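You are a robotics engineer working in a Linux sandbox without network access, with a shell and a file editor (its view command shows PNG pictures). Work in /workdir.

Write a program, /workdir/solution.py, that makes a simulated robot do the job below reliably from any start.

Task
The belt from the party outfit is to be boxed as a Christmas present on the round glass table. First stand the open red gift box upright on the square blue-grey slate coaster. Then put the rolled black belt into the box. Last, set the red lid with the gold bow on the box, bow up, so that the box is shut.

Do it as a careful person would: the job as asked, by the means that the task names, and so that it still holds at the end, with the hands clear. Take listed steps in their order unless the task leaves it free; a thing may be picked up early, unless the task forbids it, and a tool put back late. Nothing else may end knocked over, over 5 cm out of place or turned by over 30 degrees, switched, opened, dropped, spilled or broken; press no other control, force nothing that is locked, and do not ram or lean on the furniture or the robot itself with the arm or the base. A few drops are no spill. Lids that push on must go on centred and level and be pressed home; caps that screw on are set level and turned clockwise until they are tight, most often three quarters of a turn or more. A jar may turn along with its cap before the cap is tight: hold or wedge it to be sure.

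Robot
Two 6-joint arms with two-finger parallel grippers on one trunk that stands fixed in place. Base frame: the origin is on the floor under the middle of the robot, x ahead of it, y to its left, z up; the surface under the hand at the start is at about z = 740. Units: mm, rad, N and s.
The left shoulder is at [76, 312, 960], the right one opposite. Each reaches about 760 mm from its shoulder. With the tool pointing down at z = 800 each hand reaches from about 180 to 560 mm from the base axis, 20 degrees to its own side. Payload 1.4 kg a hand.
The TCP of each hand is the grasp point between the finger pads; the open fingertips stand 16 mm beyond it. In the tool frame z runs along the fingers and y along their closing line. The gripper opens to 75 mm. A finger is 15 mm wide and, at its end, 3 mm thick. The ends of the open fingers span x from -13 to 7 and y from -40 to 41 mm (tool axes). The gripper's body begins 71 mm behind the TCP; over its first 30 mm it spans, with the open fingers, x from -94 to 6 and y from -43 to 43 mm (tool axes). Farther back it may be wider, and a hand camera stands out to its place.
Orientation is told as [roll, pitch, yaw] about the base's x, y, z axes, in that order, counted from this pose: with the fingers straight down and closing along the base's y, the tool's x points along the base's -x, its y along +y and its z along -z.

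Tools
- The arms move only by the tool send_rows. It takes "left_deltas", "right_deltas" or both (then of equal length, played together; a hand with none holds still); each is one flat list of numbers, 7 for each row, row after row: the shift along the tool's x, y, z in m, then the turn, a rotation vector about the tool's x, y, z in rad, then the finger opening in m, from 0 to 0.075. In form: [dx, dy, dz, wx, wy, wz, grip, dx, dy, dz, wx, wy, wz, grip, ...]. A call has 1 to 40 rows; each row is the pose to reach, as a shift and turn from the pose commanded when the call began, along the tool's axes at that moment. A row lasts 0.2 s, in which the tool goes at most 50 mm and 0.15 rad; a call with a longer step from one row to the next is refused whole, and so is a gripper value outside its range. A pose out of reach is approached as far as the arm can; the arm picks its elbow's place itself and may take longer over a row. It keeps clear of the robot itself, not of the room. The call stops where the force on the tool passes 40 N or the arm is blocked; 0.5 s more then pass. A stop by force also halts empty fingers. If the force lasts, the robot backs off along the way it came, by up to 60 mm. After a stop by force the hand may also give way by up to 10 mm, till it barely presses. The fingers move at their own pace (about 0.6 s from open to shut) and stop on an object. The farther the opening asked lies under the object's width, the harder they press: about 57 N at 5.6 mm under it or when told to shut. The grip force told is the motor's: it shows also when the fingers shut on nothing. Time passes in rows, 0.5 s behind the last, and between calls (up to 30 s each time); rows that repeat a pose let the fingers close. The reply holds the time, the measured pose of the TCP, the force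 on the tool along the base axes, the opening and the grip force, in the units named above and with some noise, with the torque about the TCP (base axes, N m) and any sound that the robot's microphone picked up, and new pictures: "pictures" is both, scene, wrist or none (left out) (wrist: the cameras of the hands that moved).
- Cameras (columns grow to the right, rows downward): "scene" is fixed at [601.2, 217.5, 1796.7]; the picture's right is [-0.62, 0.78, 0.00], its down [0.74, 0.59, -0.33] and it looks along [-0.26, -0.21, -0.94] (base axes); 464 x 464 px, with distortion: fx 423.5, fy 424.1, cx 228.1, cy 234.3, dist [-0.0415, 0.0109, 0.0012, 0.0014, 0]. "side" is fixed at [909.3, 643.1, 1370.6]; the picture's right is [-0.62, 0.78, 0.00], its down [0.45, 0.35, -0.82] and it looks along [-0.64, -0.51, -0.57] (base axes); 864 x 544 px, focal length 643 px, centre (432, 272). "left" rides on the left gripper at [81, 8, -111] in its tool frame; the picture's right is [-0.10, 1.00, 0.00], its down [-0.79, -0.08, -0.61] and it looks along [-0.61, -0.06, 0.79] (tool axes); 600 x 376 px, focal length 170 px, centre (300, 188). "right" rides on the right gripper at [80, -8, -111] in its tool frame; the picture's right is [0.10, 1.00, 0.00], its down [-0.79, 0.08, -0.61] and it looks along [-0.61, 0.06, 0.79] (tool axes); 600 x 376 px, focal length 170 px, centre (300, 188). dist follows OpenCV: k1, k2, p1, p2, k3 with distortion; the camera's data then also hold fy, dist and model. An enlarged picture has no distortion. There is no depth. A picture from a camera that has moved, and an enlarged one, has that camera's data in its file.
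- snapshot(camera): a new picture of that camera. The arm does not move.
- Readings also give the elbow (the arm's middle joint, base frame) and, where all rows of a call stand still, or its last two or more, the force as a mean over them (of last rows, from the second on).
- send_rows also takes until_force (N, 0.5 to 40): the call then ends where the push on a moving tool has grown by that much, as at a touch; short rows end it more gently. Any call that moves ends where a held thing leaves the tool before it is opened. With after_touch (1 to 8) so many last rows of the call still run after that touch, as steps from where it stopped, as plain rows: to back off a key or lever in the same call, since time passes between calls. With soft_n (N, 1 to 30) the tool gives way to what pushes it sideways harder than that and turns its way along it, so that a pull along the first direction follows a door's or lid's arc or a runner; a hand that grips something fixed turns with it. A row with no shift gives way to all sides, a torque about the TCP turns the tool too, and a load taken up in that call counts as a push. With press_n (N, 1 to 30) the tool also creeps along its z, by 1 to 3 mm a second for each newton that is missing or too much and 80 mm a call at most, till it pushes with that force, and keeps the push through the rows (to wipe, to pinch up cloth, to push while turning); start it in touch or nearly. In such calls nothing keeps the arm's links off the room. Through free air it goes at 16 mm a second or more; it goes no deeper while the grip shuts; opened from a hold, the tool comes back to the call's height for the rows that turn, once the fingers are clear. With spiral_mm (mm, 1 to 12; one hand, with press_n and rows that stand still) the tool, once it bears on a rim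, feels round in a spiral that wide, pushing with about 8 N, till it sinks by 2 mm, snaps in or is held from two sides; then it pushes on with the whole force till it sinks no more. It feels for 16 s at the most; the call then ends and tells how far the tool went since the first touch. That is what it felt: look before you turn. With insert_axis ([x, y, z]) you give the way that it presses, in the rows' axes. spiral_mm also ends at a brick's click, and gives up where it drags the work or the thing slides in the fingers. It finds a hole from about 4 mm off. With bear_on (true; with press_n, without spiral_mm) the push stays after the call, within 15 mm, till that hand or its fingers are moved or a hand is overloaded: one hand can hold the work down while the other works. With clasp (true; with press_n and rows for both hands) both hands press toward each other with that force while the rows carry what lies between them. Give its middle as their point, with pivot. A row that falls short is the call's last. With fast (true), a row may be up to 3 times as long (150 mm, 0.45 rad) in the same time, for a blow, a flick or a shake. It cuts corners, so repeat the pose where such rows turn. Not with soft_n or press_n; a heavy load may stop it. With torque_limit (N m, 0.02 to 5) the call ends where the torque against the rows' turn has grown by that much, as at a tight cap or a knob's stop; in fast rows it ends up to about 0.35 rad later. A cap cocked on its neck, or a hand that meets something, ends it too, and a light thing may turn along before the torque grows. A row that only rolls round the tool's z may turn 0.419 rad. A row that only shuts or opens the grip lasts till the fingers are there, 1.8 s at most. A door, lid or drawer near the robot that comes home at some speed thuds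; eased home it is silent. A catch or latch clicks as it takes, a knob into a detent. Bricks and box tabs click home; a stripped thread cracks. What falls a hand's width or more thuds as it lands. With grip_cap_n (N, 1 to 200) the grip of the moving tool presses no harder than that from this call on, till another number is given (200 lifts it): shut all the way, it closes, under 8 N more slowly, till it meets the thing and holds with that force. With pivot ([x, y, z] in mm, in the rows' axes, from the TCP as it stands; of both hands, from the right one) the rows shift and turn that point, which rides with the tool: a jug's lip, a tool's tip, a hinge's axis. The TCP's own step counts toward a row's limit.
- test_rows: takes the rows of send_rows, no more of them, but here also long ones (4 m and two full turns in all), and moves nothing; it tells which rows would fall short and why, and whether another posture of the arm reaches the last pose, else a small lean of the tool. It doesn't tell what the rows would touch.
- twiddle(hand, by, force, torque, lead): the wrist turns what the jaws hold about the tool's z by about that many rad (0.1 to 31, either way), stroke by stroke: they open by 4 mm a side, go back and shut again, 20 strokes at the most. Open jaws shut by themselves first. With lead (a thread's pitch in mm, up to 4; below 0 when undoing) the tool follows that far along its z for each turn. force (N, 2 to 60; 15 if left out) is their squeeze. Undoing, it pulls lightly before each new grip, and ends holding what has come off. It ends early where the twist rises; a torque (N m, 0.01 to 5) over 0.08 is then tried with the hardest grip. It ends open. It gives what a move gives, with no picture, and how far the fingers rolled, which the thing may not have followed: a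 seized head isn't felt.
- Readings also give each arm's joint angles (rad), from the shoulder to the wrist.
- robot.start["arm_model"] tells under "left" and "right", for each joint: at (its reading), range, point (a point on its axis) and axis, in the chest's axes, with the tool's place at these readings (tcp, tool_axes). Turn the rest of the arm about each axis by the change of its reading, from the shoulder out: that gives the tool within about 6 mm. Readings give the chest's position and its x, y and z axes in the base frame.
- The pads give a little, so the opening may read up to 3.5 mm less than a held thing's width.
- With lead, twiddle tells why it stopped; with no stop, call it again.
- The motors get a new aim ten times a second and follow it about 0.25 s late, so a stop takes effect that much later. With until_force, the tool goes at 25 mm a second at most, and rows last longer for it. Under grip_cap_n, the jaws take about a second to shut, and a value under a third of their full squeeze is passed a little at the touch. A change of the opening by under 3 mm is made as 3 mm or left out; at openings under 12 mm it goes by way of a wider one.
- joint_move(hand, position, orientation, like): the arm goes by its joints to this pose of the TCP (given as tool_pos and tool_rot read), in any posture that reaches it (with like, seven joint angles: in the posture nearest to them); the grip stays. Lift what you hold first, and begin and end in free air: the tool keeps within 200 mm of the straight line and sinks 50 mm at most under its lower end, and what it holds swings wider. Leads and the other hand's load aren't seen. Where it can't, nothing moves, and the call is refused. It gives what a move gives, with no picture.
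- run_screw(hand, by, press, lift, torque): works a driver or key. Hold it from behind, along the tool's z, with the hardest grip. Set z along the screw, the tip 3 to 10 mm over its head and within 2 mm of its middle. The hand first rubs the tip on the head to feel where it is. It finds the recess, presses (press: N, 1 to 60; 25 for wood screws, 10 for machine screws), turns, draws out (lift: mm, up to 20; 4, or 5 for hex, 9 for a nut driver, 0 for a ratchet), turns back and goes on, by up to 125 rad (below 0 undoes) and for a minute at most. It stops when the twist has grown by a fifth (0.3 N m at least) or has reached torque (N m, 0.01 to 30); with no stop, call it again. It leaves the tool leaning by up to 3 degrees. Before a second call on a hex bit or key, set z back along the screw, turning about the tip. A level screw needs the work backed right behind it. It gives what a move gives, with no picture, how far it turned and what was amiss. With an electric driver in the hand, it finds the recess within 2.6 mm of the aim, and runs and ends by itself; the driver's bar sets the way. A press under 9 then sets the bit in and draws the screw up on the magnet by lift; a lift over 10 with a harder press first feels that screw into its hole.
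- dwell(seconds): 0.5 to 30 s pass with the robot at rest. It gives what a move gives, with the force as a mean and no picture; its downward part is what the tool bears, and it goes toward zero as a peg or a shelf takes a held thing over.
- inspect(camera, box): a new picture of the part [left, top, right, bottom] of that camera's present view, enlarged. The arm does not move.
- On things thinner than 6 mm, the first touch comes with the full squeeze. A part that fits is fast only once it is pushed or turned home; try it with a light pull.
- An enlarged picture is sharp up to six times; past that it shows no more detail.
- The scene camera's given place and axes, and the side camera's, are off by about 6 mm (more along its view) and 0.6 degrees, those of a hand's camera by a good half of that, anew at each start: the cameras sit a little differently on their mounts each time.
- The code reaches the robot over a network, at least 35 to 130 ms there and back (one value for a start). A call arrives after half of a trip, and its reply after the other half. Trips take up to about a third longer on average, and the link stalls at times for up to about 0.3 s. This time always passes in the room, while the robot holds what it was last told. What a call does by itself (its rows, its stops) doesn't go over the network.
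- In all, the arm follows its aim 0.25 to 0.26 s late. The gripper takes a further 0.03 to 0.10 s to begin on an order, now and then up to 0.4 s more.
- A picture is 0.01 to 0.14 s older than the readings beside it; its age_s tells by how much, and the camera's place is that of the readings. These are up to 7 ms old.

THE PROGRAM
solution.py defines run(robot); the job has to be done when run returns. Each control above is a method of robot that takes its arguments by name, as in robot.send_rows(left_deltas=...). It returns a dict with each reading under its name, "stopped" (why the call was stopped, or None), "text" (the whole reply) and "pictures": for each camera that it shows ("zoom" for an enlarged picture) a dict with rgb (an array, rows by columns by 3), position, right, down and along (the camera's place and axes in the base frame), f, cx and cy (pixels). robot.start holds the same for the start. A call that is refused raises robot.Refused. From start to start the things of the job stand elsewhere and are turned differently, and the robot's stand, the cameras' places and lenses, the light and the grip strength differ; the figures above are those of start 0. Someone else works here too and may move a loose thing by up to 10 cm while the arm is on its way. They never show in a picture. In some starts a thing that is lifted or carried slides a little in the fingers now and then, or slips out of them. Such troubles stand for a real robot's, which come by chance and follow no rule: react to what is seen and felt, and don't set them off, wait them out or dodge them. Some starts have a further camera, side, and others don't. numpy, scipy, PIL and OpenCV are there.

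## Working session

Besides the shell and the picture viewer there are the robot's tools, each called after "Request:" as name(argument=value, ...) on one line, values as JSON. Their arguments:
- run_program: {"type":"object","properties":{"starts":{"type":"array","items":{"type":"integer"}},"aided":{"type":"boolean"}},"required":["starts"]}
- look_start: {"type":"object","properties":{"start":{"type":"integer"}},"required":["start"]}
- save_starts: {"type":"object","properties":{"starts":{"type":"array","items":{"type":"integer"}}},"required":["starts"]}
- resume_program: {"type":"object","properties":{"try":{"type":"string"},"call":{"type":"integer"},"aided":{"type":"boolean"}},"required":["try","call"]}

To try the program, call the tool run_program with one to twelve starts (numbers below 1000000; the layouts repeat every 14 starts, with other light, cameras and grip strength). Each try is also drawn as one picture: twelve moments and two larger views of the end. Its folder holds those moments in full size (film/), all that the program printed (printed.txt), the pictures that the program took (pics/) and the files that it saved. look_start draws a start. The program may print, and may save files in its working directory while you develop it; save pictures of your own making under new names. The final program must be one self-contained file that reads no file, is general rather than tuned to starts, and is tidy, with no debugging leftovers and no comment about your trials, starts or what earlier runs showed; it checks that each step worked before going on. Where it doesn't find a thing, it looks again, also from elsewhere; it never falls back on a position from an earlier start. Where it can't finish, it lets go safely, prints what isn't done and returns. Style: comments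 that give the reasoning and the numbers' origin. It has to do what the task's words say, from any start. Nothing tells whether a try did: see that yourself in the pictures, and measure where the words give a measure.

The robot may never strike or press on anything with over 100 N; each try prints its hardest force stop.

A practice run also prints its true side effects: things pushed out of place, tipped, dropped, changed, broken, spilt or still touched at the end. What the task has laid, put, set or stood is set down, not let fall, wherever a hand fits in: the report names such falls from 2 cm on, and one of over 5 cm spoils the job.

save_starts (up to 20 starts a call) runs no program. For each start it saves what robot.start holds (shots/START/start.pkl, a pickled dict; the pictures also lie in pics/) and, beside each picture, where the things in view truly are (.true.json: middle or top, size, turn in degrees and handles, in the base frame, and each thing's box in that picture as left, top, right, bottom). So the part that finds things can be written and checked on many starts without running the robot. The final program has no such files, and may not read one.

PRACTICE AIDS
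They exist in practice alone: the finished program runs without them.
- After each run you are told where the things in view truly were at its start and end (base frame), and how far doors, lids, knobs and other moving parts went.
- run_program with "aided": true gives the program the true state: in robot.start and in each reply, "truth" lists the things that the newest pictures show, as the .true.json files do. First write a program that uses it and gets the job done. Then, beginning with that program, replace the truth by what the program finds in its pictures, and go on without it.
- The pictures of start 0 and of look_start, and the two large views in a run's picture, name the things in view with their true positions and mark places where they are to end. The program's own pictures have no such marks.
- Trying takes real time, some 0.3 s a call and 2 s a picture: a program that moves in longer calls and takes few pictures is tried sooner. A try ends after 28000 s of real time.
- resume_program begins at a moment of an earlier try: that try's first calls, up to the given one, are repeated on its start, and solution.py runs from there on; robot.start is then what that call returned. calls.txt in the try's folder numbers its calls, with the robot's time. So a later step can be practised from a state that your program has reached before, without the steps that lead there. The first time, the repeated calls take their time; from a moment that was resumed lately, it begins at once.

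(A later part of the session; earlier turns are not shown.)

View /workdir/view/z.png

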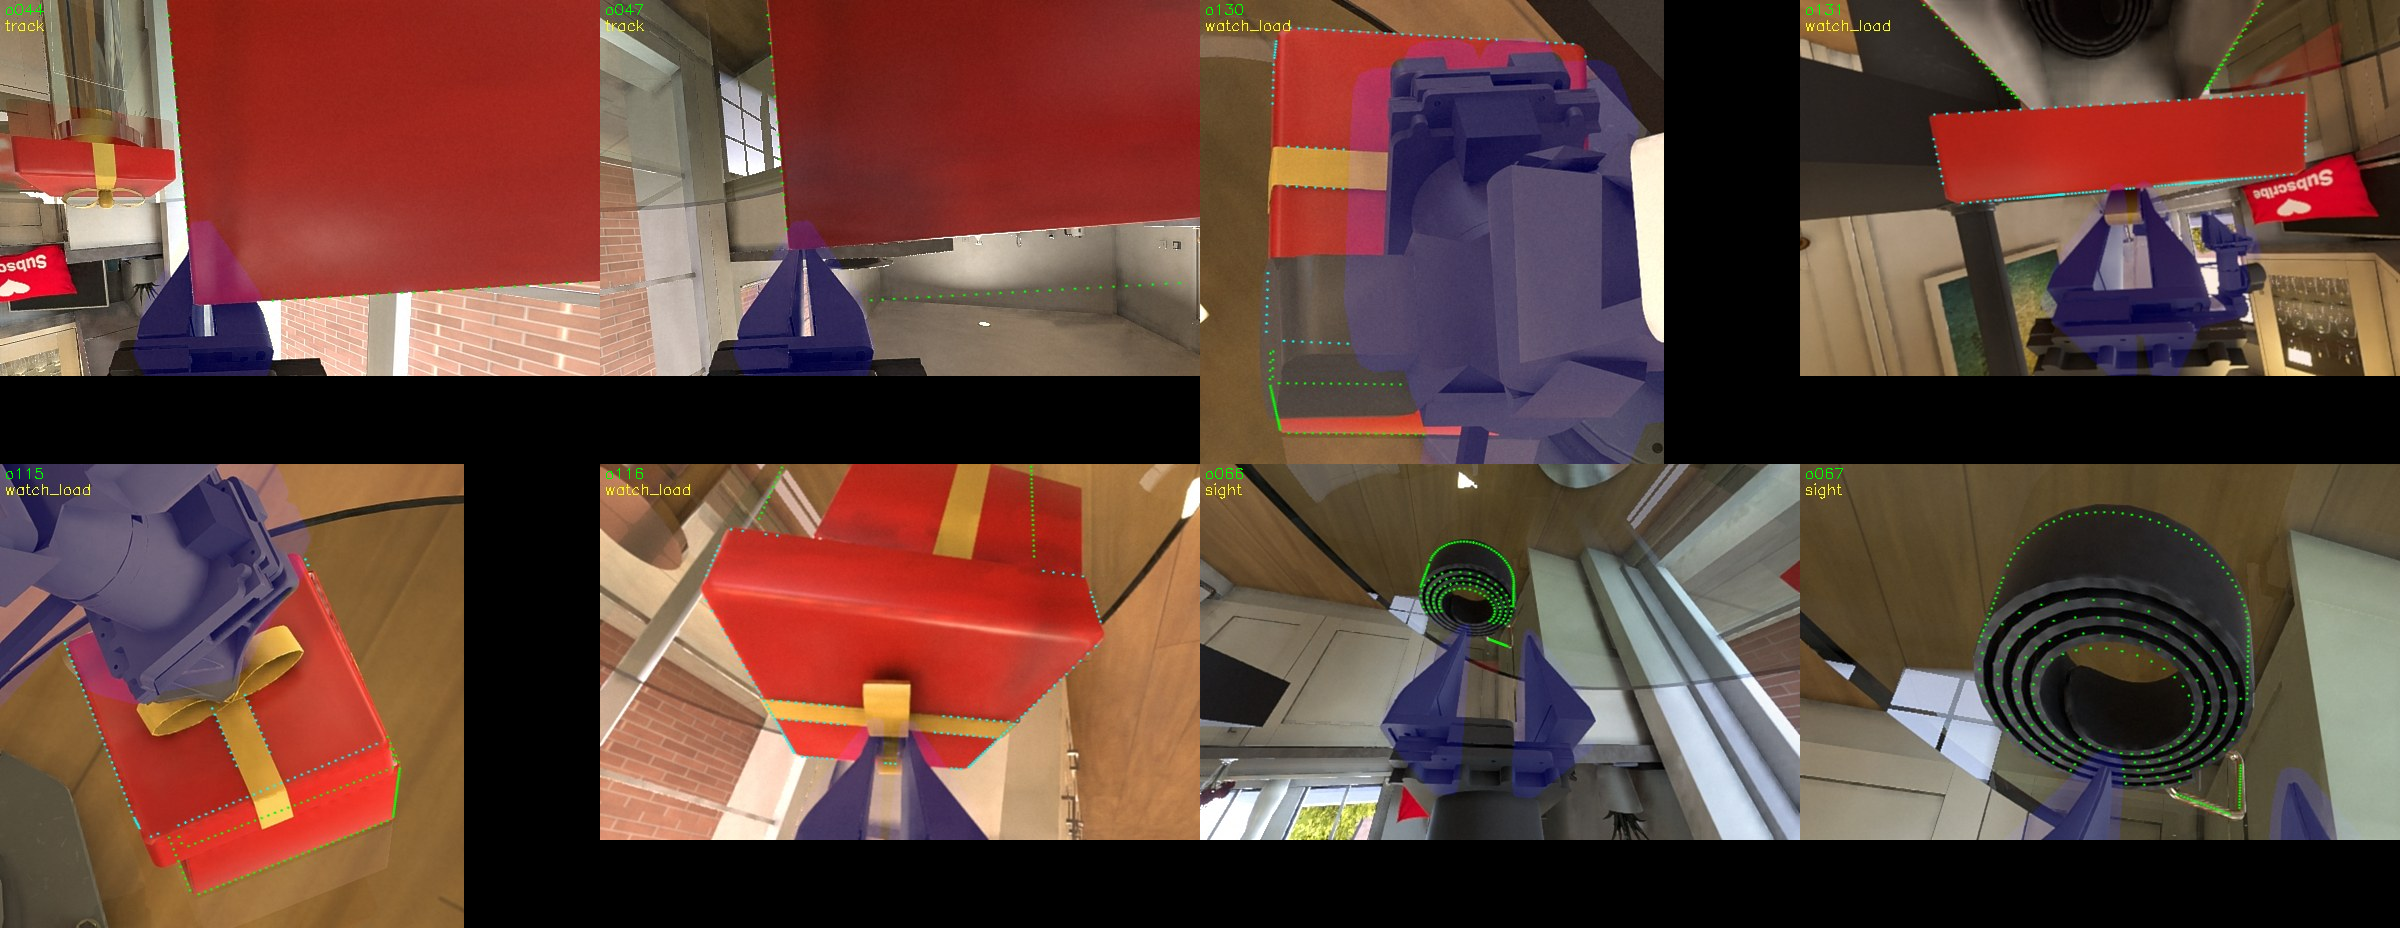

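```bash
cd /workdir && ls src dev && wc -l src/*.py && cat src/a_geom.py src/b_arm.py src/c_hand.py
```

```text
dev:
b1.py
b2.py
belt_017_start2.pkl
belt_017_start3.pkl
belt_017_start4.pkl
belt_018_start0.pkl
build.sh
collect.py
common.py
f1.py
f2.py
f3.py
f4.py
g1.py
g2.py
g3.py
g4.py
h1.py
h2.py
h3.py
k0.py
k1.py
k2.py
k3.py
k4.py
k5.py
lib.py
m1.py
m2.py
m3.py
m4.py
m5.py
m6.py
montage.py
p1.py
p2.py
replay.py
s1.py
s2.py
s3.py
s4.py
sh.py
show.py
spy.py
sub.py
sum.py
t1.py
t2.py
t3.py
t4.py

src:
a_geom.py
b_arm.py
c_hand.py
d_view.py
e_fit.py
f_find.py
g_shape.py
h_plan.py
i_room.py
j_job.py
  102 src/a_geom.py
   56 src/b_arm.py
  109 src/c_hand.py
   61 src/d_view.py
  331 src/e_fit.py
  140 src/f_find.py
   87 src/g_shape.py
  184 src/h_plan.py
  197 src/i_room.py
  251 src/j_job.py
 1518 total
import heapq
from collections import namedtuple
from itertools import islice, product

import cv2
import numpy as np
from scipy import ndimage
from scipy.spatial.transform import Rotation

DEG = np.pi / 180
UP = np.array([0.0, 0.0, 1.0])
DOWNWARD = np.diag([-1.0, 1.0, -1.0])   # tool axes at orientation [0, 0, 0]


class Setback(Exception):
    """A step did not work out; the text says what was seen or felt."""


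# ---------------------------------------------------------------- poses (4 x 4, mm)

def pose(p=(0, 0, 0), R=None):
    T = np.eye(4)
    T[:3, 3] = p
    if R is not None:
        T[:3, :3] = R
    return T


def turn(vector):
    return cv2.Rodrigues(np.asarray(vector, float))[0]


def turn_vector(R):
    return Rotation.from_matrix(R[:3, :3]).as_rotvec()


def about_z(angle):
    c, s = np.cos(angle), np.sin(angle)
    return np.array([[c, -s, 0], [s, c, 0], [0, 0, 1.0]])


def about_y(angle):
    c, s = np.cos(angle), np.sin(angle)
    return np.array([[c, 0, s], [0, 1.0, 0], [-s, 0, c]])


def about_x(angle):
    c, s = np.cos(angle), np.sin(angle)
    return np.array([[1.0, 0, 0], [0, c, -s], [0, s, c]])


def inv(T):
    return pose(-T[:3, :3].T @ T[:3, 3], T[:3, :3].T)


def apply(T, points):
    return np.asarray(points, float) @ T[:3, :3].T + T[:3, 3]


def shifted(T, shift):
    return T + np.einsum("...i,ij,k->...jk", np.asarray(shift, float), np.eye(3, 4), np.eye(4)[3])


def raised(T, dz):
    return shifted(T, np.multiply.outer(dz, UP))


def between(A, B, s):
    R = A[:3, :3] @ turn(s * turn_vector(A[:3, :3].T @ B[:3, :3]))
    return pose((1 - s) * A[:3, 3] + s * B[:3, 3], R)


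def gap(A, B):
    """Distance (mm) and angle (rad) between two poses."""
    cosine = (np.sum(A[:3, :3] * B[:3, :3]) - 1) / 2
    return np.linalg.norm(A[:3, 3] - B[:3, 3]), np.arccos(np.clip(cosine, -1, 1))


def offset(T, square):
    """How far a pose lies from the middle of a square thing, along the latter's sides."""
    return np.abs(apply(inv(square), T[:3, 3])[:2]).max()


def yaw_of(T):
    return np.arctan2(T[1, 0] - T[0, 1], T[0, 0] + T[1, 1])


def tilt_of(T):
    return np.arccos(np.clip(T[2, 2], -1, 1))


def wrap(angle, period=2 * np.pi):
    return (angle + period / 2) % period - period / 2


def unit(v):
    return v / (np.linalg.norm(v, axis=-1, keepdims=True) + 1e-12)


def tool_axes(heading, pitch=0.0, lean=0.0):
    """Fingers down, swung by `pitch` toward `heading` and by `lean` to the left of it."""
    return about_z(heading) @ about_x(lean) @ about_y(-pitch) @ DOWNWARD

# ---------------------------------------------------------------- the arms

# Link lengths of robot.start["arm_model"]. Joint angles are counted here alike for both
# arms: base turn, three pitches, wrist swing, roll.
SHOULDER_OUT, UPPER_ARM, WRIST_DROP = 20.0, 264.0, 74.0
FOREARM, FOREARM_RISE = np.hypot(245.0, 60.0), np.arctan2(60.0, 245.0)
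WRIST_IN_TOOL = np.array([-44.0, 0.0, -166.3])      # where the last two axes cross


class Chain:
    """Forward and inverse kinematics of one arm."""

    def __init__(self, name, start):
        model = start["arm_model"][name]
        self.base = np.array(start["chest position"]) + [*model["point"][0][:2], 0.0]
        mirror = -1.0 if name == "left" else 1.0
        sign = np.array([mirror, 1, 1, 1, -mirror, -mirror])
        zero = np.array([0, 0, np.pi / 2, np.pi / 2, np.pi / 2, 0])
        ends = np.delete(np.array(model["range"]), 2, axis=0)       # the third joint is fixed
        self.low, self.high = np.sort((ends.T - zero) * sign, axis=0)

    def joints(self, q):
        """Places of shoulder, elbow, wrist pitch axis and wrist crossing."""
        out = np.array([np.cos(q[0]), np.sin(q[0]), 0.0])
        fore, hand = FOREARM_RISE - q[1] - q[2], q[1] + q[2] + q[3]
        shoulder = self.base + SHOULDER_OUT * out
        elbow = shoulder + UPPER_ARM * (np.sin(q[1]) * out + np.cos(q[1]) * UP)
        wrist = elbow + FOREARM * (np.cos(fore) * out + np.sin(fore) * UP)
        return np.array([shoulder, elbow, wrist,
                         wrist - WRIST_DROP * (np.sin(hand) * out + np.cos(hand) * UP)])

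    def forward(self, q):
        R = about_z(q[0]) @ about_y(q[1] + q[2] + q[3]) @ about_x(q[4]) @ about_z(q[5]) @ DOWNWARD
        return pose(self.joints(q)[3] - R @ WRIST_IN_TOOL, R)

    def inverse(self, T):
        """Joint angles (elbow up) for one pose or many, and their margin: how far the nearest
        joint is from its end, in rad."""
        x, y, z = np.moveaxis(T[..., :3, :3] @ WRIST_IN_TOOL + T[..., :3, 3] - self.base, -1, 0)
        base_turn, radius = np.arctan2(y, x), np.hypot(x, y)
        M = T[..., :3, :3] @ DOWNWARD
        c, s = np.cos(base_turn)[..., None], np.sin(base_turn)[..., None]
        ahead, left = c * M[..., 0, :] + s * M[..., 1, :], c * M[..., 1, :] - s * M[..., 0, :]
        hand, swing = np.arctan2(ahead[..., 2], M[..., 2, 2]), -np.arcsin(np.clip(left[..., 2], -1, 1))
        out, up = radius - SHOULDER_OUT + WRIST_DROP * np.sin(hand), z + WRIST_DROP * np.cos(hand)
        cosine = (out ** 2 + up ** 2 - UPPER_ARM ** 2 - FOREARM ** 2) / (2 * UPPER_ARM * FOREARM)
        bend = np.arccos(np.clip(cosine, -1, 1))
        shoulder = np.arctan2(out, up) - np.arctan2(FOREARM * np.sin(bend), UPPER_ARM + FOREARM * np.cos(bend))
        elbow = bend - np.pi / 2 + FOREARM_RISE
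        roll = np.arctan2(left[..., 0], left[..., 1])
        q = np.stack([base_turn, shoulder, elbow, hand - shoulder - elbow, swing, roll], -1)
        # Two more things count as ends: a nearly straight elbow, where the hand can't be
        # steered in and out, and a wrist that comes within 150 mm of the arm's own foot.
        stretch = np.where(cosine < 1, bend - 0.3, 0.7 - cosine)
        return q, np.min([(q - self.low).min(-1), (self.high - q).min(-1), stretch, (radius - 150) / 150], axis=0)

# How far each joint (rad) stays behind its command on account of friction; measured by
# driving the joints slowly to and fro. At the fingertips this adds up to about 8 mm.
JOINT_LAG = np.array([2.3, 11.5, 6.5, 3.5, 4.2, 3.7]) / 1000


class Hand:
    """One arm with its gripper. Three poses of the TCP are kept: `aim` as commanded, `read`
    as the motors tell, and T, the true one as the cameras last showed it to differ from that."""

    def __init__(self, robot, name):
        self.robot, self.name = robot, name
        self.side = 1.0 if name == "left" else -1.0
        self.chain = Chain(name, robot.start)
        self.shift, self.twist = np.zeros(3), np.eye(4)
        self.note(robot.start)
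        self.aim, self.opening = self.read.copy(), 75.0
        self.astray = False                     # after a stop, `aim` is only a guess
        self.load, self.hold = None, None       # the held thing and its pose in the tool frame

    def note(self, reply):
        get = lambda key: np.array(reply[f"{self.name}_{key}"], float)
        self.read = pose(get("tool_pos"), Rotation.from_euler("xyz", get("tool_rot")).as_matrix() @ DOWNWARD)
        self.force, self.width, self.angles = get("ft_force"), float(get("grip_width")), get("joint angles")

    @property
    def T(self):
        return shifted(self.read @ self.twist, self.shift)

    @T.setter
    def T(self, true):
        self.shift = true[:3, 3] - self.read[:3, 3]
        self.twist = pose(R=self.read[:3, :3].T @ true[:3, :3])

    def as_read(self, T):
        return shifted(T @ self.twist.T, -self.shift)

    def margin(self, T):
        return self.chain.inverse(self.as_read(T))[1]

    def holds(self):
        return self.load is not None and self.width > 0.4 * HELD[self.load.kind]

    def play(self, aims, **options):
        """Commands the poses, a row each."""
        for first in range(0, len(aims), 40):
            part, back = aims[first:first + 40], inv(self.aim)
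            rows = [[*(back @ T)[:3, 3] / 1000, *turn_vector(back @ T), self.opening / 1000] for T in part]
            reply = self.robot.send_rows(**{f"{self.name}_deltas": np.ravel(rows).tolist()}, **options)
            self.note(reply)
            if self.load:
                self.load.T = self.T @ self.hold
            if reply["stopped"] or "out of reach" in reply["text"]:
                # The robot has put its aim on the path, as far along as the tool got.
                path = [self.aim] + part
                steps = [between(a, b, s) for a, b in zip(path, path[1:]) for s in np.linspace(0, 1, 21)]
                self.aim, self.astray = min(steps, key=lambda T: np.dot(gap(T, self.read), [1, 100])), True
                raise Setback(f"the {self.name} arm was stopped ({reply['stopped'] or 'out of reach'})")
            self.aim = part[-1]

    def anchor(self):
        """Makes the aim known again, by commanding the present pose outright."""
        if self.astray:
            self.aim, self.astray = self.read, False
            angles = Rotation.from_matrix(self.aim[:3, :3] @ DOWNWARD).as_euler("xyz")
            self.note(self.robot.joint_move(hand=self.name, position=self.aim[:3, 3].tolist(),
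                                            orientation=angles.tolist(), like=self.angles.tolist()))

    def follow(self, aims, step):
        """Runs along the commanded poses at up to `step` mm a row, easing in and out."""
        path = [self.aim] + list(aims)
        # A turn of 1 rad counts as 350 mm, which keeps the rows' turns within their limit.
        way = np.cumsum([0] + [max(1e-6, *np.multiply(gap(a, b), [1, 350])) for a, b in zip(path, path[1:])])
        s = np.linspace(0, 1, 2 + int(1.5 * way[-1] / step))[1:]
        at = np.interp(way[-1] * (s - 0.5 * np.sin(2 * np.pi * s) / (2 * np.pi)), way, np.arange(len(path)))
        pieces = np.minimum(at.astype(int), len(path) - 2)
        self.play([between(path[k], path[k + 1], x - k) for k, x in zip(pieces, at)])

    def go(self, *targets, step=10.0):
        """Moves through true poses in straight lines. Each joint's command leads it by its
        friction lag, so the tool keeps to the lines within about 2 mm."""
        q = self.chain.inverse(self.read)[0]
        lead = self.chain.inverse(self.aim)[0] - q
        aims, last = [], self.T
        for target in targets:
            count = 1 + int(max(np.multiply(gap(last, target), [1, 350])) / 15)
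            for s in np.arange(1, count + 1) / count:
                q_next, margin = self.chain.inverse(self.as_read(between(last, target, s)))
                if margin < -0.15:
                    raise Setback(f"the {self.name} arm does not reach that far")
                # A joint that turns back first has to cross its dead band; one that hardly
                # has to move is left as it is.
                way, need = np.sign(q_next - q), np.clip(np.abs(q_next - q) / 0.001 - 0.3, 0, 1)
                lead += need * (way * np.clip(way * lead, 0.7 * JOINT_LAG, 2 * JOINT_LAG) - lead)
                q = q_next
                aims.append(self.chain.forward(q + lead))
            last = target
        self.follow(aims, step)

    def settle(self, target, within=1.5, step=10.0):
        """Goes to a pose and corrects until the readings agree with it."""
        for _ in range(4):
            self.go(target, step=step)
            if np.dot(gap(self.T, target), [1, 70]) < within:
                break

    def grip(self, opening, **options):
        self.opening = opening
        self.play([self.aim], **options)
```

```bash
cd /workdir && cat src/d_view.py src/e_fit.py
```

```text
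# ---------------------------------------------------------------- pictures

class View:
    """A picture with its camera, whose pose is T."""

    def __init__(self, picture):
        self.rgb = np.asarray(picture["rgb"], np.float32)
        self.height, self.wide = self.rgb.shape[:2]
        axes = np.column_stack([picture[k] for k in ("right", "down", "along")])
        self.T = pose(picture["position"], Rotation.from_matrix(axes).as_matrix())
        self.f = np.array([picture["f"], picture.get("fy", picture["f"])], float)
        self.centre = np.array([picture["cx"], picture["cy"]], float)
        self.dist = picture.get("dist")
        self.blind = np.zeros((self.height, self.wide), np.uint8)

    def pixels(self, local):
        xy = local[..., :2] / np.maximum(local[..., 2:], 1.0)
        if self.dist is not None:
            k1, k2, p1, p2, k3 = self.dist
            x, y = xy[..., 0], xy[..., 1]
            r2 = np.minimum(x * x + y * y, 2.0)
            radial = 1 + r2 * (k1 + r2 * (k2 + r2 * k3))
            xy = np.stack([x * radial + 2 * p1 * x * y + p2 * (r2 + 2 * x * x),
                           y * radial + 2 * p2 * x * y + p1 * (r2 + 2 * y * y)], -1)
        return xy * self.f + self.centre

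    def project(self, points):
        return self.pixels(apply(inv(self.T), points))

    def depth(self, points):
        return (np.asarray(points) - self.T[:3, 3]) @ self.T[:3, 2]

    def inside(self, uv, border=2):
        return ((uv[..., 0] > border) & (uv[..., 0] < self.wide - border)
                & (uv[..., 1] > border) & (uv[..., 1] < self.height - border))

    def blot(self, points, radius):
        """Marks as blind what lies behind the hull of some balls: a part of the robot."""
        depth = self.depth(points)
        if depth.min() > 20:
            ring = np.exp(2j * np.pi * np.arange(8) / 8).view(float).reshape(8, 1, 2)
            uv = self.project(points) + ring * (radius * self.f[0] / depth)[:, None]
            cv2.fillConvexPoly(self.blind, cv2.convexHull(np.int32(np.clip(uv, -1e4, 1e4).reshape(-1, 2))), 1)

    def shows(self, points):
        uv = self.project(points)
        pixel = np.int32(np.clip(uv, 0, [self.wide - 1, self.height - 1]))
        return self.inside(uv) & (self.depth(points) > 25) & (self.blind[pixel[..., 1], pixel[..., 0]] == 0)

    def sample(self, uv, image=None):
        """Picture values at uv (rows x columns x 2); pixel centres lie at half numbers."""
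        uv = (uv - 0.5).astype(np.float32)
        return cv2.remap(self.rgb if image is None else image, uv[..., 0], uv[..., 1],
                         cv2.INTER_LINEAR, borderMode=cv2.BORDER_REPLICATE)


def redness(rgb):
    """About 0.6 on the red card; under 0.25 on wood, gold, white and grey."""
    return (rgb[..., 0] - rgb[..., 1]) / (rgb[..., 0] + rgb[..., 1] + 20)


# ---------------------------------------------------------------- fitting models to edges

# The things, measured in enlarged pictures (mm). Each has its origin under its middle.
TABLE = 740.0
BOX_HALF, BOX_HEIGHT, BOX_RIM, BOX_ROUND = 65.3, 97.1, 1.2, 1.2
BOX_WALL, BOX_FLOOR, BELT_HOLE, LID_DEPTH = 3.3, 4.0, 21.0, 26.0
LID_HALF, LID_HEIGHT, LID_ROUNDS, RIBBON_HALF = 69.2, 30.1, (0.85, 4.5, 2.9), 9.4
COASTER_HALF, COASTER_HEIGHT = 47.0, 4.0
BOW_TURN, BOW_HALF_LENGTH, BOW_HALF_WIDTH, BOW_TOP = 8 * DEG, 45.0, 9.2, 52.0
# The belt is a spiral that ends on its x axis; the buckle is a wire frame standing on edge.
BELT_END, BELT_PITCH, BELT_TURNS, BELT_THICK = 43.2, 5.03, 4.25, 3.3
BELT_FOOT, BELT_HEIGHT = 1.4, 35.0
BUCKLE = np.array([[45.3, -12.0, 35.6], [77.3, 4.3, 35.6]])
BUCKLE_TURN, BUCKLE_HEIGHT, BUCKLE_WIRE = 27.0 * DEG, 34.0, 4.5

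# A finger's outline as its own hand's camera sees it, from the pad's plane outward (tool
# frame): two lines on its back, two on its front edge. Triangulated from pictures.
FINGER_LINES = np.array([[[6.7, 2.99, 11.8], [6.6, 6.33, -6.5]], [[7.15, 5.26, -8.75], [6.3, 19.88, -42.56]],
                         [[-2.0, 0.19, 15.95], [-16.85, 0.01, -0.1]], [[-21.6, 0.37, -5.4], [-43.2, 1.83, -29.3]]])

SIDES = np.array([[1.0, 0, 0], [0, 1.0, 0], [-1.0, 0, 0], [0, -1.0, 0]])
STANDING = np.array([30, 30, 0.3, 0.002, 0.002, 0.3])    # what a fit may change, as sigmas:
FREE = np.array([30, 30, 30, 0.3, 0.3, 0.3])             # shift in mm, then turn in rad


class Thing:
    def __init__(self, kind, T):
        self.kind, self.T = kind, T

    @property
    def place(self):
        return self.T[:3, 3]

    def seen(self, *views):
        """The share of its edge points that the last fit found; a handful proves nothing."""
        return sum(self.found[view] for view in views) / max(sum(self.due[view] for view in views), 25)


def straight(a, b, outward, spacing=4.0, trim=3.0):
    """Sample points along an edge, with its direction and the side away from the red."""
    length = np.linalg.norm(b - a)
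    s = np.linspace(trim, length - trim, max(3, int(length / spacing)))[:, None]
    along = (b - a) / length
    return a + s * along, np.tile(along, (len(s), 1)), np.tile(outward, (len(s), 1))


def skyline(a, b, n1, n2, radius, eye):
    """The outline of the rounded edge a-b between two faces, if it is one from `eye`."""
    a, b = a - radius * (n1 + n2), b - radius * (n1 + n2)
    normal = unit(np.cross(b - a, eye - a))
    normal *= np.sign(normal @ (n1 + n2))
    if min(normal @ n1, normal @ n2) < 0:
        return []
    return [straight(a + radius * normal, b + radius * normal, normal, trim=3.0 + radius)]


def block_outline(half, height, rounds, eye):
    """Outline of a square block whose lower, upright and, if given, upper edges are rounded by `rounds`."""
    edges = []
    for n, t in zip(SIDES, np.roll(SIDES, -1, axis=0)):
        a, b = half * (n - t), half * (n + t)
        edges += skyline(b, b + height * UP, n, t, rounds[1], eye)
        edges += skyline(a, b, n, -UP, rounds[0], eye)
        for radius in rounds[2:]:
            edges += skyline(a + height * UP, b + height * UP, n, UP, radius, eye)
    return edges


def coil(angle):
    """Points on the foot of the belt's middle line, with its direction and the way outward."""
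    out = np.c_[np.cos(angle), np.sin(angle), 0 * angle]
    return out * (BELT_END + BELT_PITCH * angle[:, None] / (2 * np.pi)), np.cross(UP, out), out


def belt_edges(eye):
    """The tops of the turns, the outline of the outermost one, and the buckle's wire."""
    foot, along, out = coil(-np.arange(0.1, 2 * np.pi * BELT_TURNS - 0.2, 0.17))
    lines = [(foot + BELT_HEIGHT * UP, along, out)]
    # The strap's end and its loop bulge out near the buckle, so the outline leaves that part out.
    foot, along, out = coil(-np.arange(0.5, 2 * np.pi - 0.2, 0.06))
    foot = foot + BELT_THICK / 2 * out + BELT_FOOT * UP
    facing = np.sum((eye - foot) * out, -1) > 0
    outline = [(foot[facing], along[facing], out[facing])]
    outline += [straight(foot[k], foot[k] + (BELT_HEIGHT - BELT_FOOT) * UP, out[k], 2.5) for k in np.flatnonzero(facing[1:] != facing[:-1])]
    across, drop = about_z(BUCKLE_TURN)[:, 1], BUCKLE_HEIGHT * UP
    wires = [straight(a, b, across, 2.0, 5.0) for a, b in (BUCKLE, BUCKLE - drop, (BUCKLE[1], BUCKLE[1] - drop))]
    hidden = [behind_block(wire[0], eye, np.eye(4), [-42, -42, 0], [42, 42, BELT_HEIGHT]) for wire in wires]
    return {"line": lines, "dark": outline, "wire": [[part[~hid] for part in wire] for wire, hid in zip(wires, hidden)]}


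def box_edges(eye):
    """The red card ends at the inside of the rim, where the white lining begins. From a low
    camera the far rim is too thin to show, and the lining meets the background."""
    edges = {"red": block_outline(BOX_HALF, BOX_HEIGHT, [BOX_ROUND] * 2, eye), "step": []}
    for n, t in zip(SIDES, np.roll(SIDES, -1, axis=0)):
        outer, inner = (half * np.array([n - t, n + t]) + BOX_HEIGHT * UP for half in (BOX_HALF, BOX_HALF - BOX_RIM))
        across, above = BOX_HALF - eye @ n, eye[2] - BOX_HEIGHT
        if across < 0:
            edges["red"].append(straight(*inner, -n if above > 0 else UP))
        elif above > across:
            edges["red"] += [straight(*inner, -n), straight(*outer, n)]
        elif above > 8:
            edges["step"].append(straight(*inner, n))
    return edges


def model_edges(kind, eye):
    """Edges of a thing that show from `eye`, all in its own frame, by their look."""
    if kind == "belt":
        return belt_edges(eye)
    if kind == "finger":
        return {"dark": [straight(*line, out * SIDES[1], 1.2, 1.0) for line, out in zip(FINGER_LINES, (1, 1, -1, -1))]}
    if kind == "coaster":
        return {"step": block_outline(COASTER_HALF, COASTER_HEIGHT, [0.5] * 3, eye)}
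    if kind == "box":
        return box_edges(eye)
    edges = block_outline(LID_HALF, LID_HEIGHT, LID_ROUNDS, eye)
    # The flat ribbon runs along the lid's y axis; the bow hides its middle.
    if eye[2] > LID_HEIGHT + 20:
        edges += [straight(*np.array([[x * RIBBON_HALF, y * far, LID_HEIGHT + 0.4] for far in (24, 66)]), -x * SIDES[0])
                  for x in (-1, 1) for y in (-1, 1)]
    return {"red": edges}


def extent(kind):
    """Half width and height of the block that a thing fills."""
    return {"box": (BOX_HALF, BOX_HEIGHT), "lid": (LID_HALF, LID_HEIGHT),
            "coaster": (COASTER_HALF, COASTER_HEIGHT), "belt": (BELT_END * 0.85, BELT_HEIGHT)}[kind]


def behind_block(points, eye, T, low, high):
    """Which points are hidden from `eye` by the block low..high of frame T."""
    origin, ends = apply(inv(T), eye), apply(inv(T), points)
    ray = ends - origin
    ray = np.where(np.abs(ray) < 1e-9, 1e-9, ray)
    s1, s2 = (np.asarray(low) - origin) / ray, (np.asarray(high) - origin) / ray
    enter, leave = np.minimum(s1, s2).max(-1), np.maximum(s1, s2).min(-1)
    return (enter < leave) & (enter < 1) & (leave > 0)


def through_opening(points, eye, box):
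    inner = BOX_HALF - BOX_WALL
    return behind_block(points, eye, box.T, [-inner, -inner, BOX_HEIGHT], [inner, inner, BOX_HEIGHT + 0.1])


def unhidden(thing, points, eye, things):
    """Which of a thing's points no other thing hides from `eye`."""
    clear = np.ones(len(points), bool)
    for other in things:
        if other is not thing and other.kind in ("box", "lid", "belt"):
            half, height = extent(other.kind)
            hidden = behind_block(points, eye, other.T, [-half - 1, -half - 1, 0], [half + 1, half + 1, height + 1])
            if other.kind == "box":
                # What lies in the box shows through its opening.
                local = apply(inv(other.T), points)
                within = (np.abs(local[:, :2]).max(1) < half - BOX_WALL) & (thing.kind == "belt")
                hidden &= ~(within & through_opening(points, eye, other))
            clear &= ~hidden
    return clear


def before_red(thing, points, eye, things):
    """Which of a thing's points have red card behind them, where a red edge doesn't show."""
    backed, far = np.zeros(len(points), bool), eye + 10 * (points - eye)
    for other in things:
        if other is not thing and other.kind in ("box", "lid"):
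            half, height = extent(other.kind)
            hit = behind_block(far, eye, other.T, [-half - 2, -half - 2, -2], [half + 2, half + 2, height + 1])
            if other.kind == "box" and apply(inv(other.T), eye)[2] > height:
                hit &= ~through_opening(far, eye, other)
            backed |= hit
    return backed


def edge_samples(view, thing, things):
    """Model points that should show in the picture, for each look: in the thing's frame, as
    pixels, the edges' normals in the picture, and the pixels per mm along these."""
    eye = view.T[:3, 3]
    for look, edges in model_edges(thing.kind, apply(inv(thing.T), eye)).items():
        if not edges:
            continue
        local, along, outward = map(np.concatenate, zip(*edges))
        points = apply(thing.T, local)
        uv = view.project(points)
        tangent = unit(view.project(apply(thing.T, local + along)) - uv)
        normal = np.stack([-tangent[:, 1], tangent[:, 0]], -1)
        spread = np.sum(normal * (view.project(apply(thing.T, local + outward)) - uv), -1)
        # The tops of the belt's turns are flat strips, which a low camera sees foreshortened.
        scale = np.abs(spread) if look == "line" else view.f[0] / np.maximum(view.depth(points), 1)
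        keep = view.shows(points) & unhidden(thing, points, eye, things) & (scale > (0.8 if look in ("line", "wire") else 0))
        if look == "red":
            # The ribbon's edges lie on top of the lid, whatever is behind that.
            keep &= (local[:, 2] > extent(thing.kind)[1]) | ~before_red(thing, points, eye, things)
        if keep.sum() >= 5:
            yield look, local[keep], uv[keep], (normal * np.sign(spread)[:, None])[keep], scale[keep]


def edge_strength(look, colour):
    """How strongly each sample of some colour profiles shows an edge, in units of the least
    strength that stands out from a picture's grain. Profiles run outward."""
    def slope(values, blur, order=1):
        return ndimage.gaussian_filter1d(values, blur, axis=1, order=order)

    if look == "line":
        return -slope(np.log(colour.mean(-1) + 15), 3.6, 2) / 0.002
    if look == "wire":
        # Shiny metal may be brighter or darker than its background, but has an edge on each side.
        change, half = np.linalg.norm(slope(np.log(colour + 15), 1.5), axis=-1), int(round(BUCKLE_WIRE / 2 / 0.25))
        return np.sqrt(np.roll(change, half, axis=1) * np.roll(change, -half, axis=1)) / 0.025
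    if look == "dark":
        return slope(np.log(colour.mean(-1) + 10), 2.0) / 0.012
    if look == "step":
        return np.linalg.norm(slope(colour, 2.0), axis=-1)
    # Red minus green is linear in the pixel values, so blur does not shift its edge.
    red = redness(colour)
    inner, outer = ndimage.maximum_filter1d(red, 7, axis=1, origin=3), ndimage.minimum_filter1d(red, 7, axis=1, origin=-3)
    strength = -slope(colour[..., 0] - colour[..., 1], 1.6) / 1.5
    return np.where((inner > 0.16) & (outer < 0.33) & (inner > outer + 0.1), strength, np.minimum(strength, 0.99))


def find_edges(view, look, uv, normal, reach, scale):
    """Searches `reach` pixels to either side of each point: (the edge's offset, whether found)."""
    # Lines and wires have a known width and are sampled every 0.25 mm; edges every half pixel.
    pace = 0.25 * scale if look in ("line", "wire") else np.full(len(uv), 0.5)
    count = int(np.max(reach / pace)) + 14
    steps = pace[:, None] * np.arange(-count, count + 1)
    line = uv[:, None] + steps[..., None] * normal[:, None]
    across = normal[:, None, ::-1] * [-1, 1]
    strength = edge_strength(look, sum(view.sample(line + k * across) for k in (-1.0, 0.0, 1.0)) / 3)
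    peak = (strength >= np.roll(strength, 1, axis=1)) & (strength > np.roll(strength, -1, axis=1))
    # Among edges that are strong enough, the nearest is the likeliest.
    out = np.abs(steps) / reach[:, None]
    score = np.minimum(strength, 4 + 0.1 * strength) * peak * (out <= 1) * (1 - 0.5 * out ** 2) * view.inside(line)
    rows, best = np.arange(len(uv)), np.clip(np.argmax(score, axis=1), 1, 2 * count - 1)
    a, b, c = (strength[rows, best + k] for k in (-1, 0, 1))
    fine = np.clip(0.5 * (a - c) / np.minimum(a - 2 * b + c, -1e-6), -0.5, 0.5)
    return steps[rows, best] + pace * fine, score[rows, best] > 1


def fit(views, things, loose, reaches):
    """Moves things and cameras until the models lie on the pictures' edges.

    `loose` lists what may move, as (members, sigma): each group moves as one, about its first
    member, and sigma is what is to be expected (shifts in mm, then turns in rad). `reaches`
    are the search widths in mm, round by round. Each thing then has, per view, `due` (edge
    points that should show) and `found` (those that were found in place)."""
    slot = {id(m): k for k, (members, _) in enumerate(loose) for m in members}
    leaders = [members[0] for members, _ in loose]
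    firsts = [m.T.copy() for m in leaders]
    stiffness = np.concatenate([sigma for _, sigma in loose]) ** -2.0
    for reach_mm in reaches:
        marks = []
        for view, thing in product(views, things):
            for look, local, uv, normal, scale in edge_samples(view, thing, things):
                # The belt's turns are 5 mm apart, so a wider search would jump to the next one.
                reach = np.maximum(2.0, scale * (min(reach_mm, 2.0) if thing.kind == "belt" and look != "wire" else reach_mm))
                offset, found = find_edges(view, look, uv, normal, reach, scale)
                marks.append((view, thing, local, uv + offset[:, None] * normal, normal, found, reach, scale))
        for tighten in (1.0, 0.6, 0.4, 0.3, 0.3):
            H = np.diag(stiffness)
            drift = [[*(m.T[:3, 3] - T[:3, 3]), *turn_vector(m.T @ inv(T))] for m, T in zip(leaders, firsts)]
            g = -stiffness * np.concatenate(drift)
            for thing in things:
                thing.due, thing.found = dict.fromkeys(views, 0), dict.fromkeys(views, 0)
            for view, thing, local, mark, normal, found, reach, scale in marks:
                points = apply(thing.T, local)
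                uv = view.project(points)
                miss = np.sum((mark - uv) * normal, -1)
                noise = np.hypot(0.4, 0.25 * scale)     # px: the edge finder's and the model's
                # Errors along one edge go together, so each point counts as 3 times that noise.
                weight = found / (1 + (miss / np.maximum(noise, 0.5 * tighten * reach)) ** 2) ** 2 / (3 * noise) ** 2
                pull = np.stack([np.sum((view.project(points + 0.1 * e) - uv) * normal, -1) for e in np.eye(3)], -1) * 10
                J = np.zeros((len(points), len(loose), 6))
                for member, sign in ((thing, 1), (view, -1)):
                    if id(member) in slot:
                        k = slot[id(member)]
                        J[:, k] += sign * np.hstack([pull, np.cross(points - leaders[k].T[:3, 3], pull)])
                J = J.reshape(len(points), -1)
                H += J.T @ (weight[:, None] * J)
                g += J.T @ (weight * miss)
                thing.due[view] += len(points)
                thing.found[view] += np.sum(found & (np.abs(miss) < 2 * noise))
            for (members, _), step in zip(loose, np.linalg.solve(H, g).reshape(-1, 6)):
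                pivot = members[0].T[:3, 3]
                motion = pose(pivot + step[:3], turn(step[3:])) @ pose(-pivot)
                for m in members:
                    m.T = motion @ m.T
    return np.sqrt(np.diag(np.linalg.inv(H))).reshape(-1, 6)


def swing_onto(view, things, widest):
    """Coarse step before a fit: turns the camera by up to `widest` until the outlines of the
    red things lie on red-to-other edges."""
    red = np.clip((redness(view.rgb) - 0.2) / 0.2, 0, 1)
    for span, count in ((widest, 8), (widest / 5, 3)):
        blur = span / count * view.f[0] * 0.7
        soft = cv2.GaussianBlur(red, (0, 0), blur)
        inner, outer = [], []
        for thing in things:
            for look, _, uv, normal, _ in edge_samples(view, thing, things):
                if look == "red":
                    inner.append(uv - 1.5 * blur * normal)
                    outer.append(uv + 1.5 * blur * normal)
        if sum(map(len, inner)) < 10:
            return
        rays = [np.c_[(np.concatenate(uv)[::2] - view.centre) / view.f, np.ones(len(np.concatenate(uv)[::2]))]
                for uv in (inner, outer)]
        ticks = np.linspace(-span, span, 2 * count + 1)
        turns = np.stack(np.meshgrid(ticks, ticks, ticks[::2]), -1).reshape(-1, 3)
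        R = Rotation.from_rotvec(turns).as_matrix()
        uv_in, uv_out = (view.pixels(100 * (ray @ R)) for ray in rays)
        contrast = (view.sample(uv_in, soft) - view.sample(uv_out, soft)) * view.inside(uv_in) * view.inside(uv_out)
        score = np.maximum(contrast, -0.1).mean(1) * (1 - 0.1 * np.sum((turns / span) ** 2, -1))
        view.T = view.T @ pose(R=R[np.argmax(score)])


def belt_shift(view, belt, reach, rise):
    """Coarse step before a fit: the shift, up to `reach` sideways and `rise` up or down, that
    lays the belt's lines and outline best on the picture's."""
    light = cv2.GaussianBlur(np.log(view.rgb.mean(-1) + 15), (0, 0), 1.2)
    ticks = [np.arange(-int(far / 1.5), int(far / 1.5) + 1) * 1.5 for far in (reach, reach, rise)]
    shifts, score = np.stack(np.meshgrid(*ticks), -1).reshape(-1, 3), 0
    for look, local, _, normal, scale in edge_samples(view, belt, []):
        if look != "wire":
            uv = view.project(apply(belt.T, local[::2]) + shifts[:, None])
            step = (normal * scale[:, None])[::2] * (BELT_PITCH / 2 if look == "line" else 1.2)
            inner, middle, outer = (view.sample(uv + k * step, light) for k in (-1, 0, 1))
            contrast = middle - (inner + outer) / 2 if look == "line" else outer - inner
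            score = score + (np.clip(contrast, -0.15, 0.15) * view.inside(uv)).sum(1)
    return shifts[np.argmax(score - 0.02 * np.linalg.norm(shifts, axis=1))]
```

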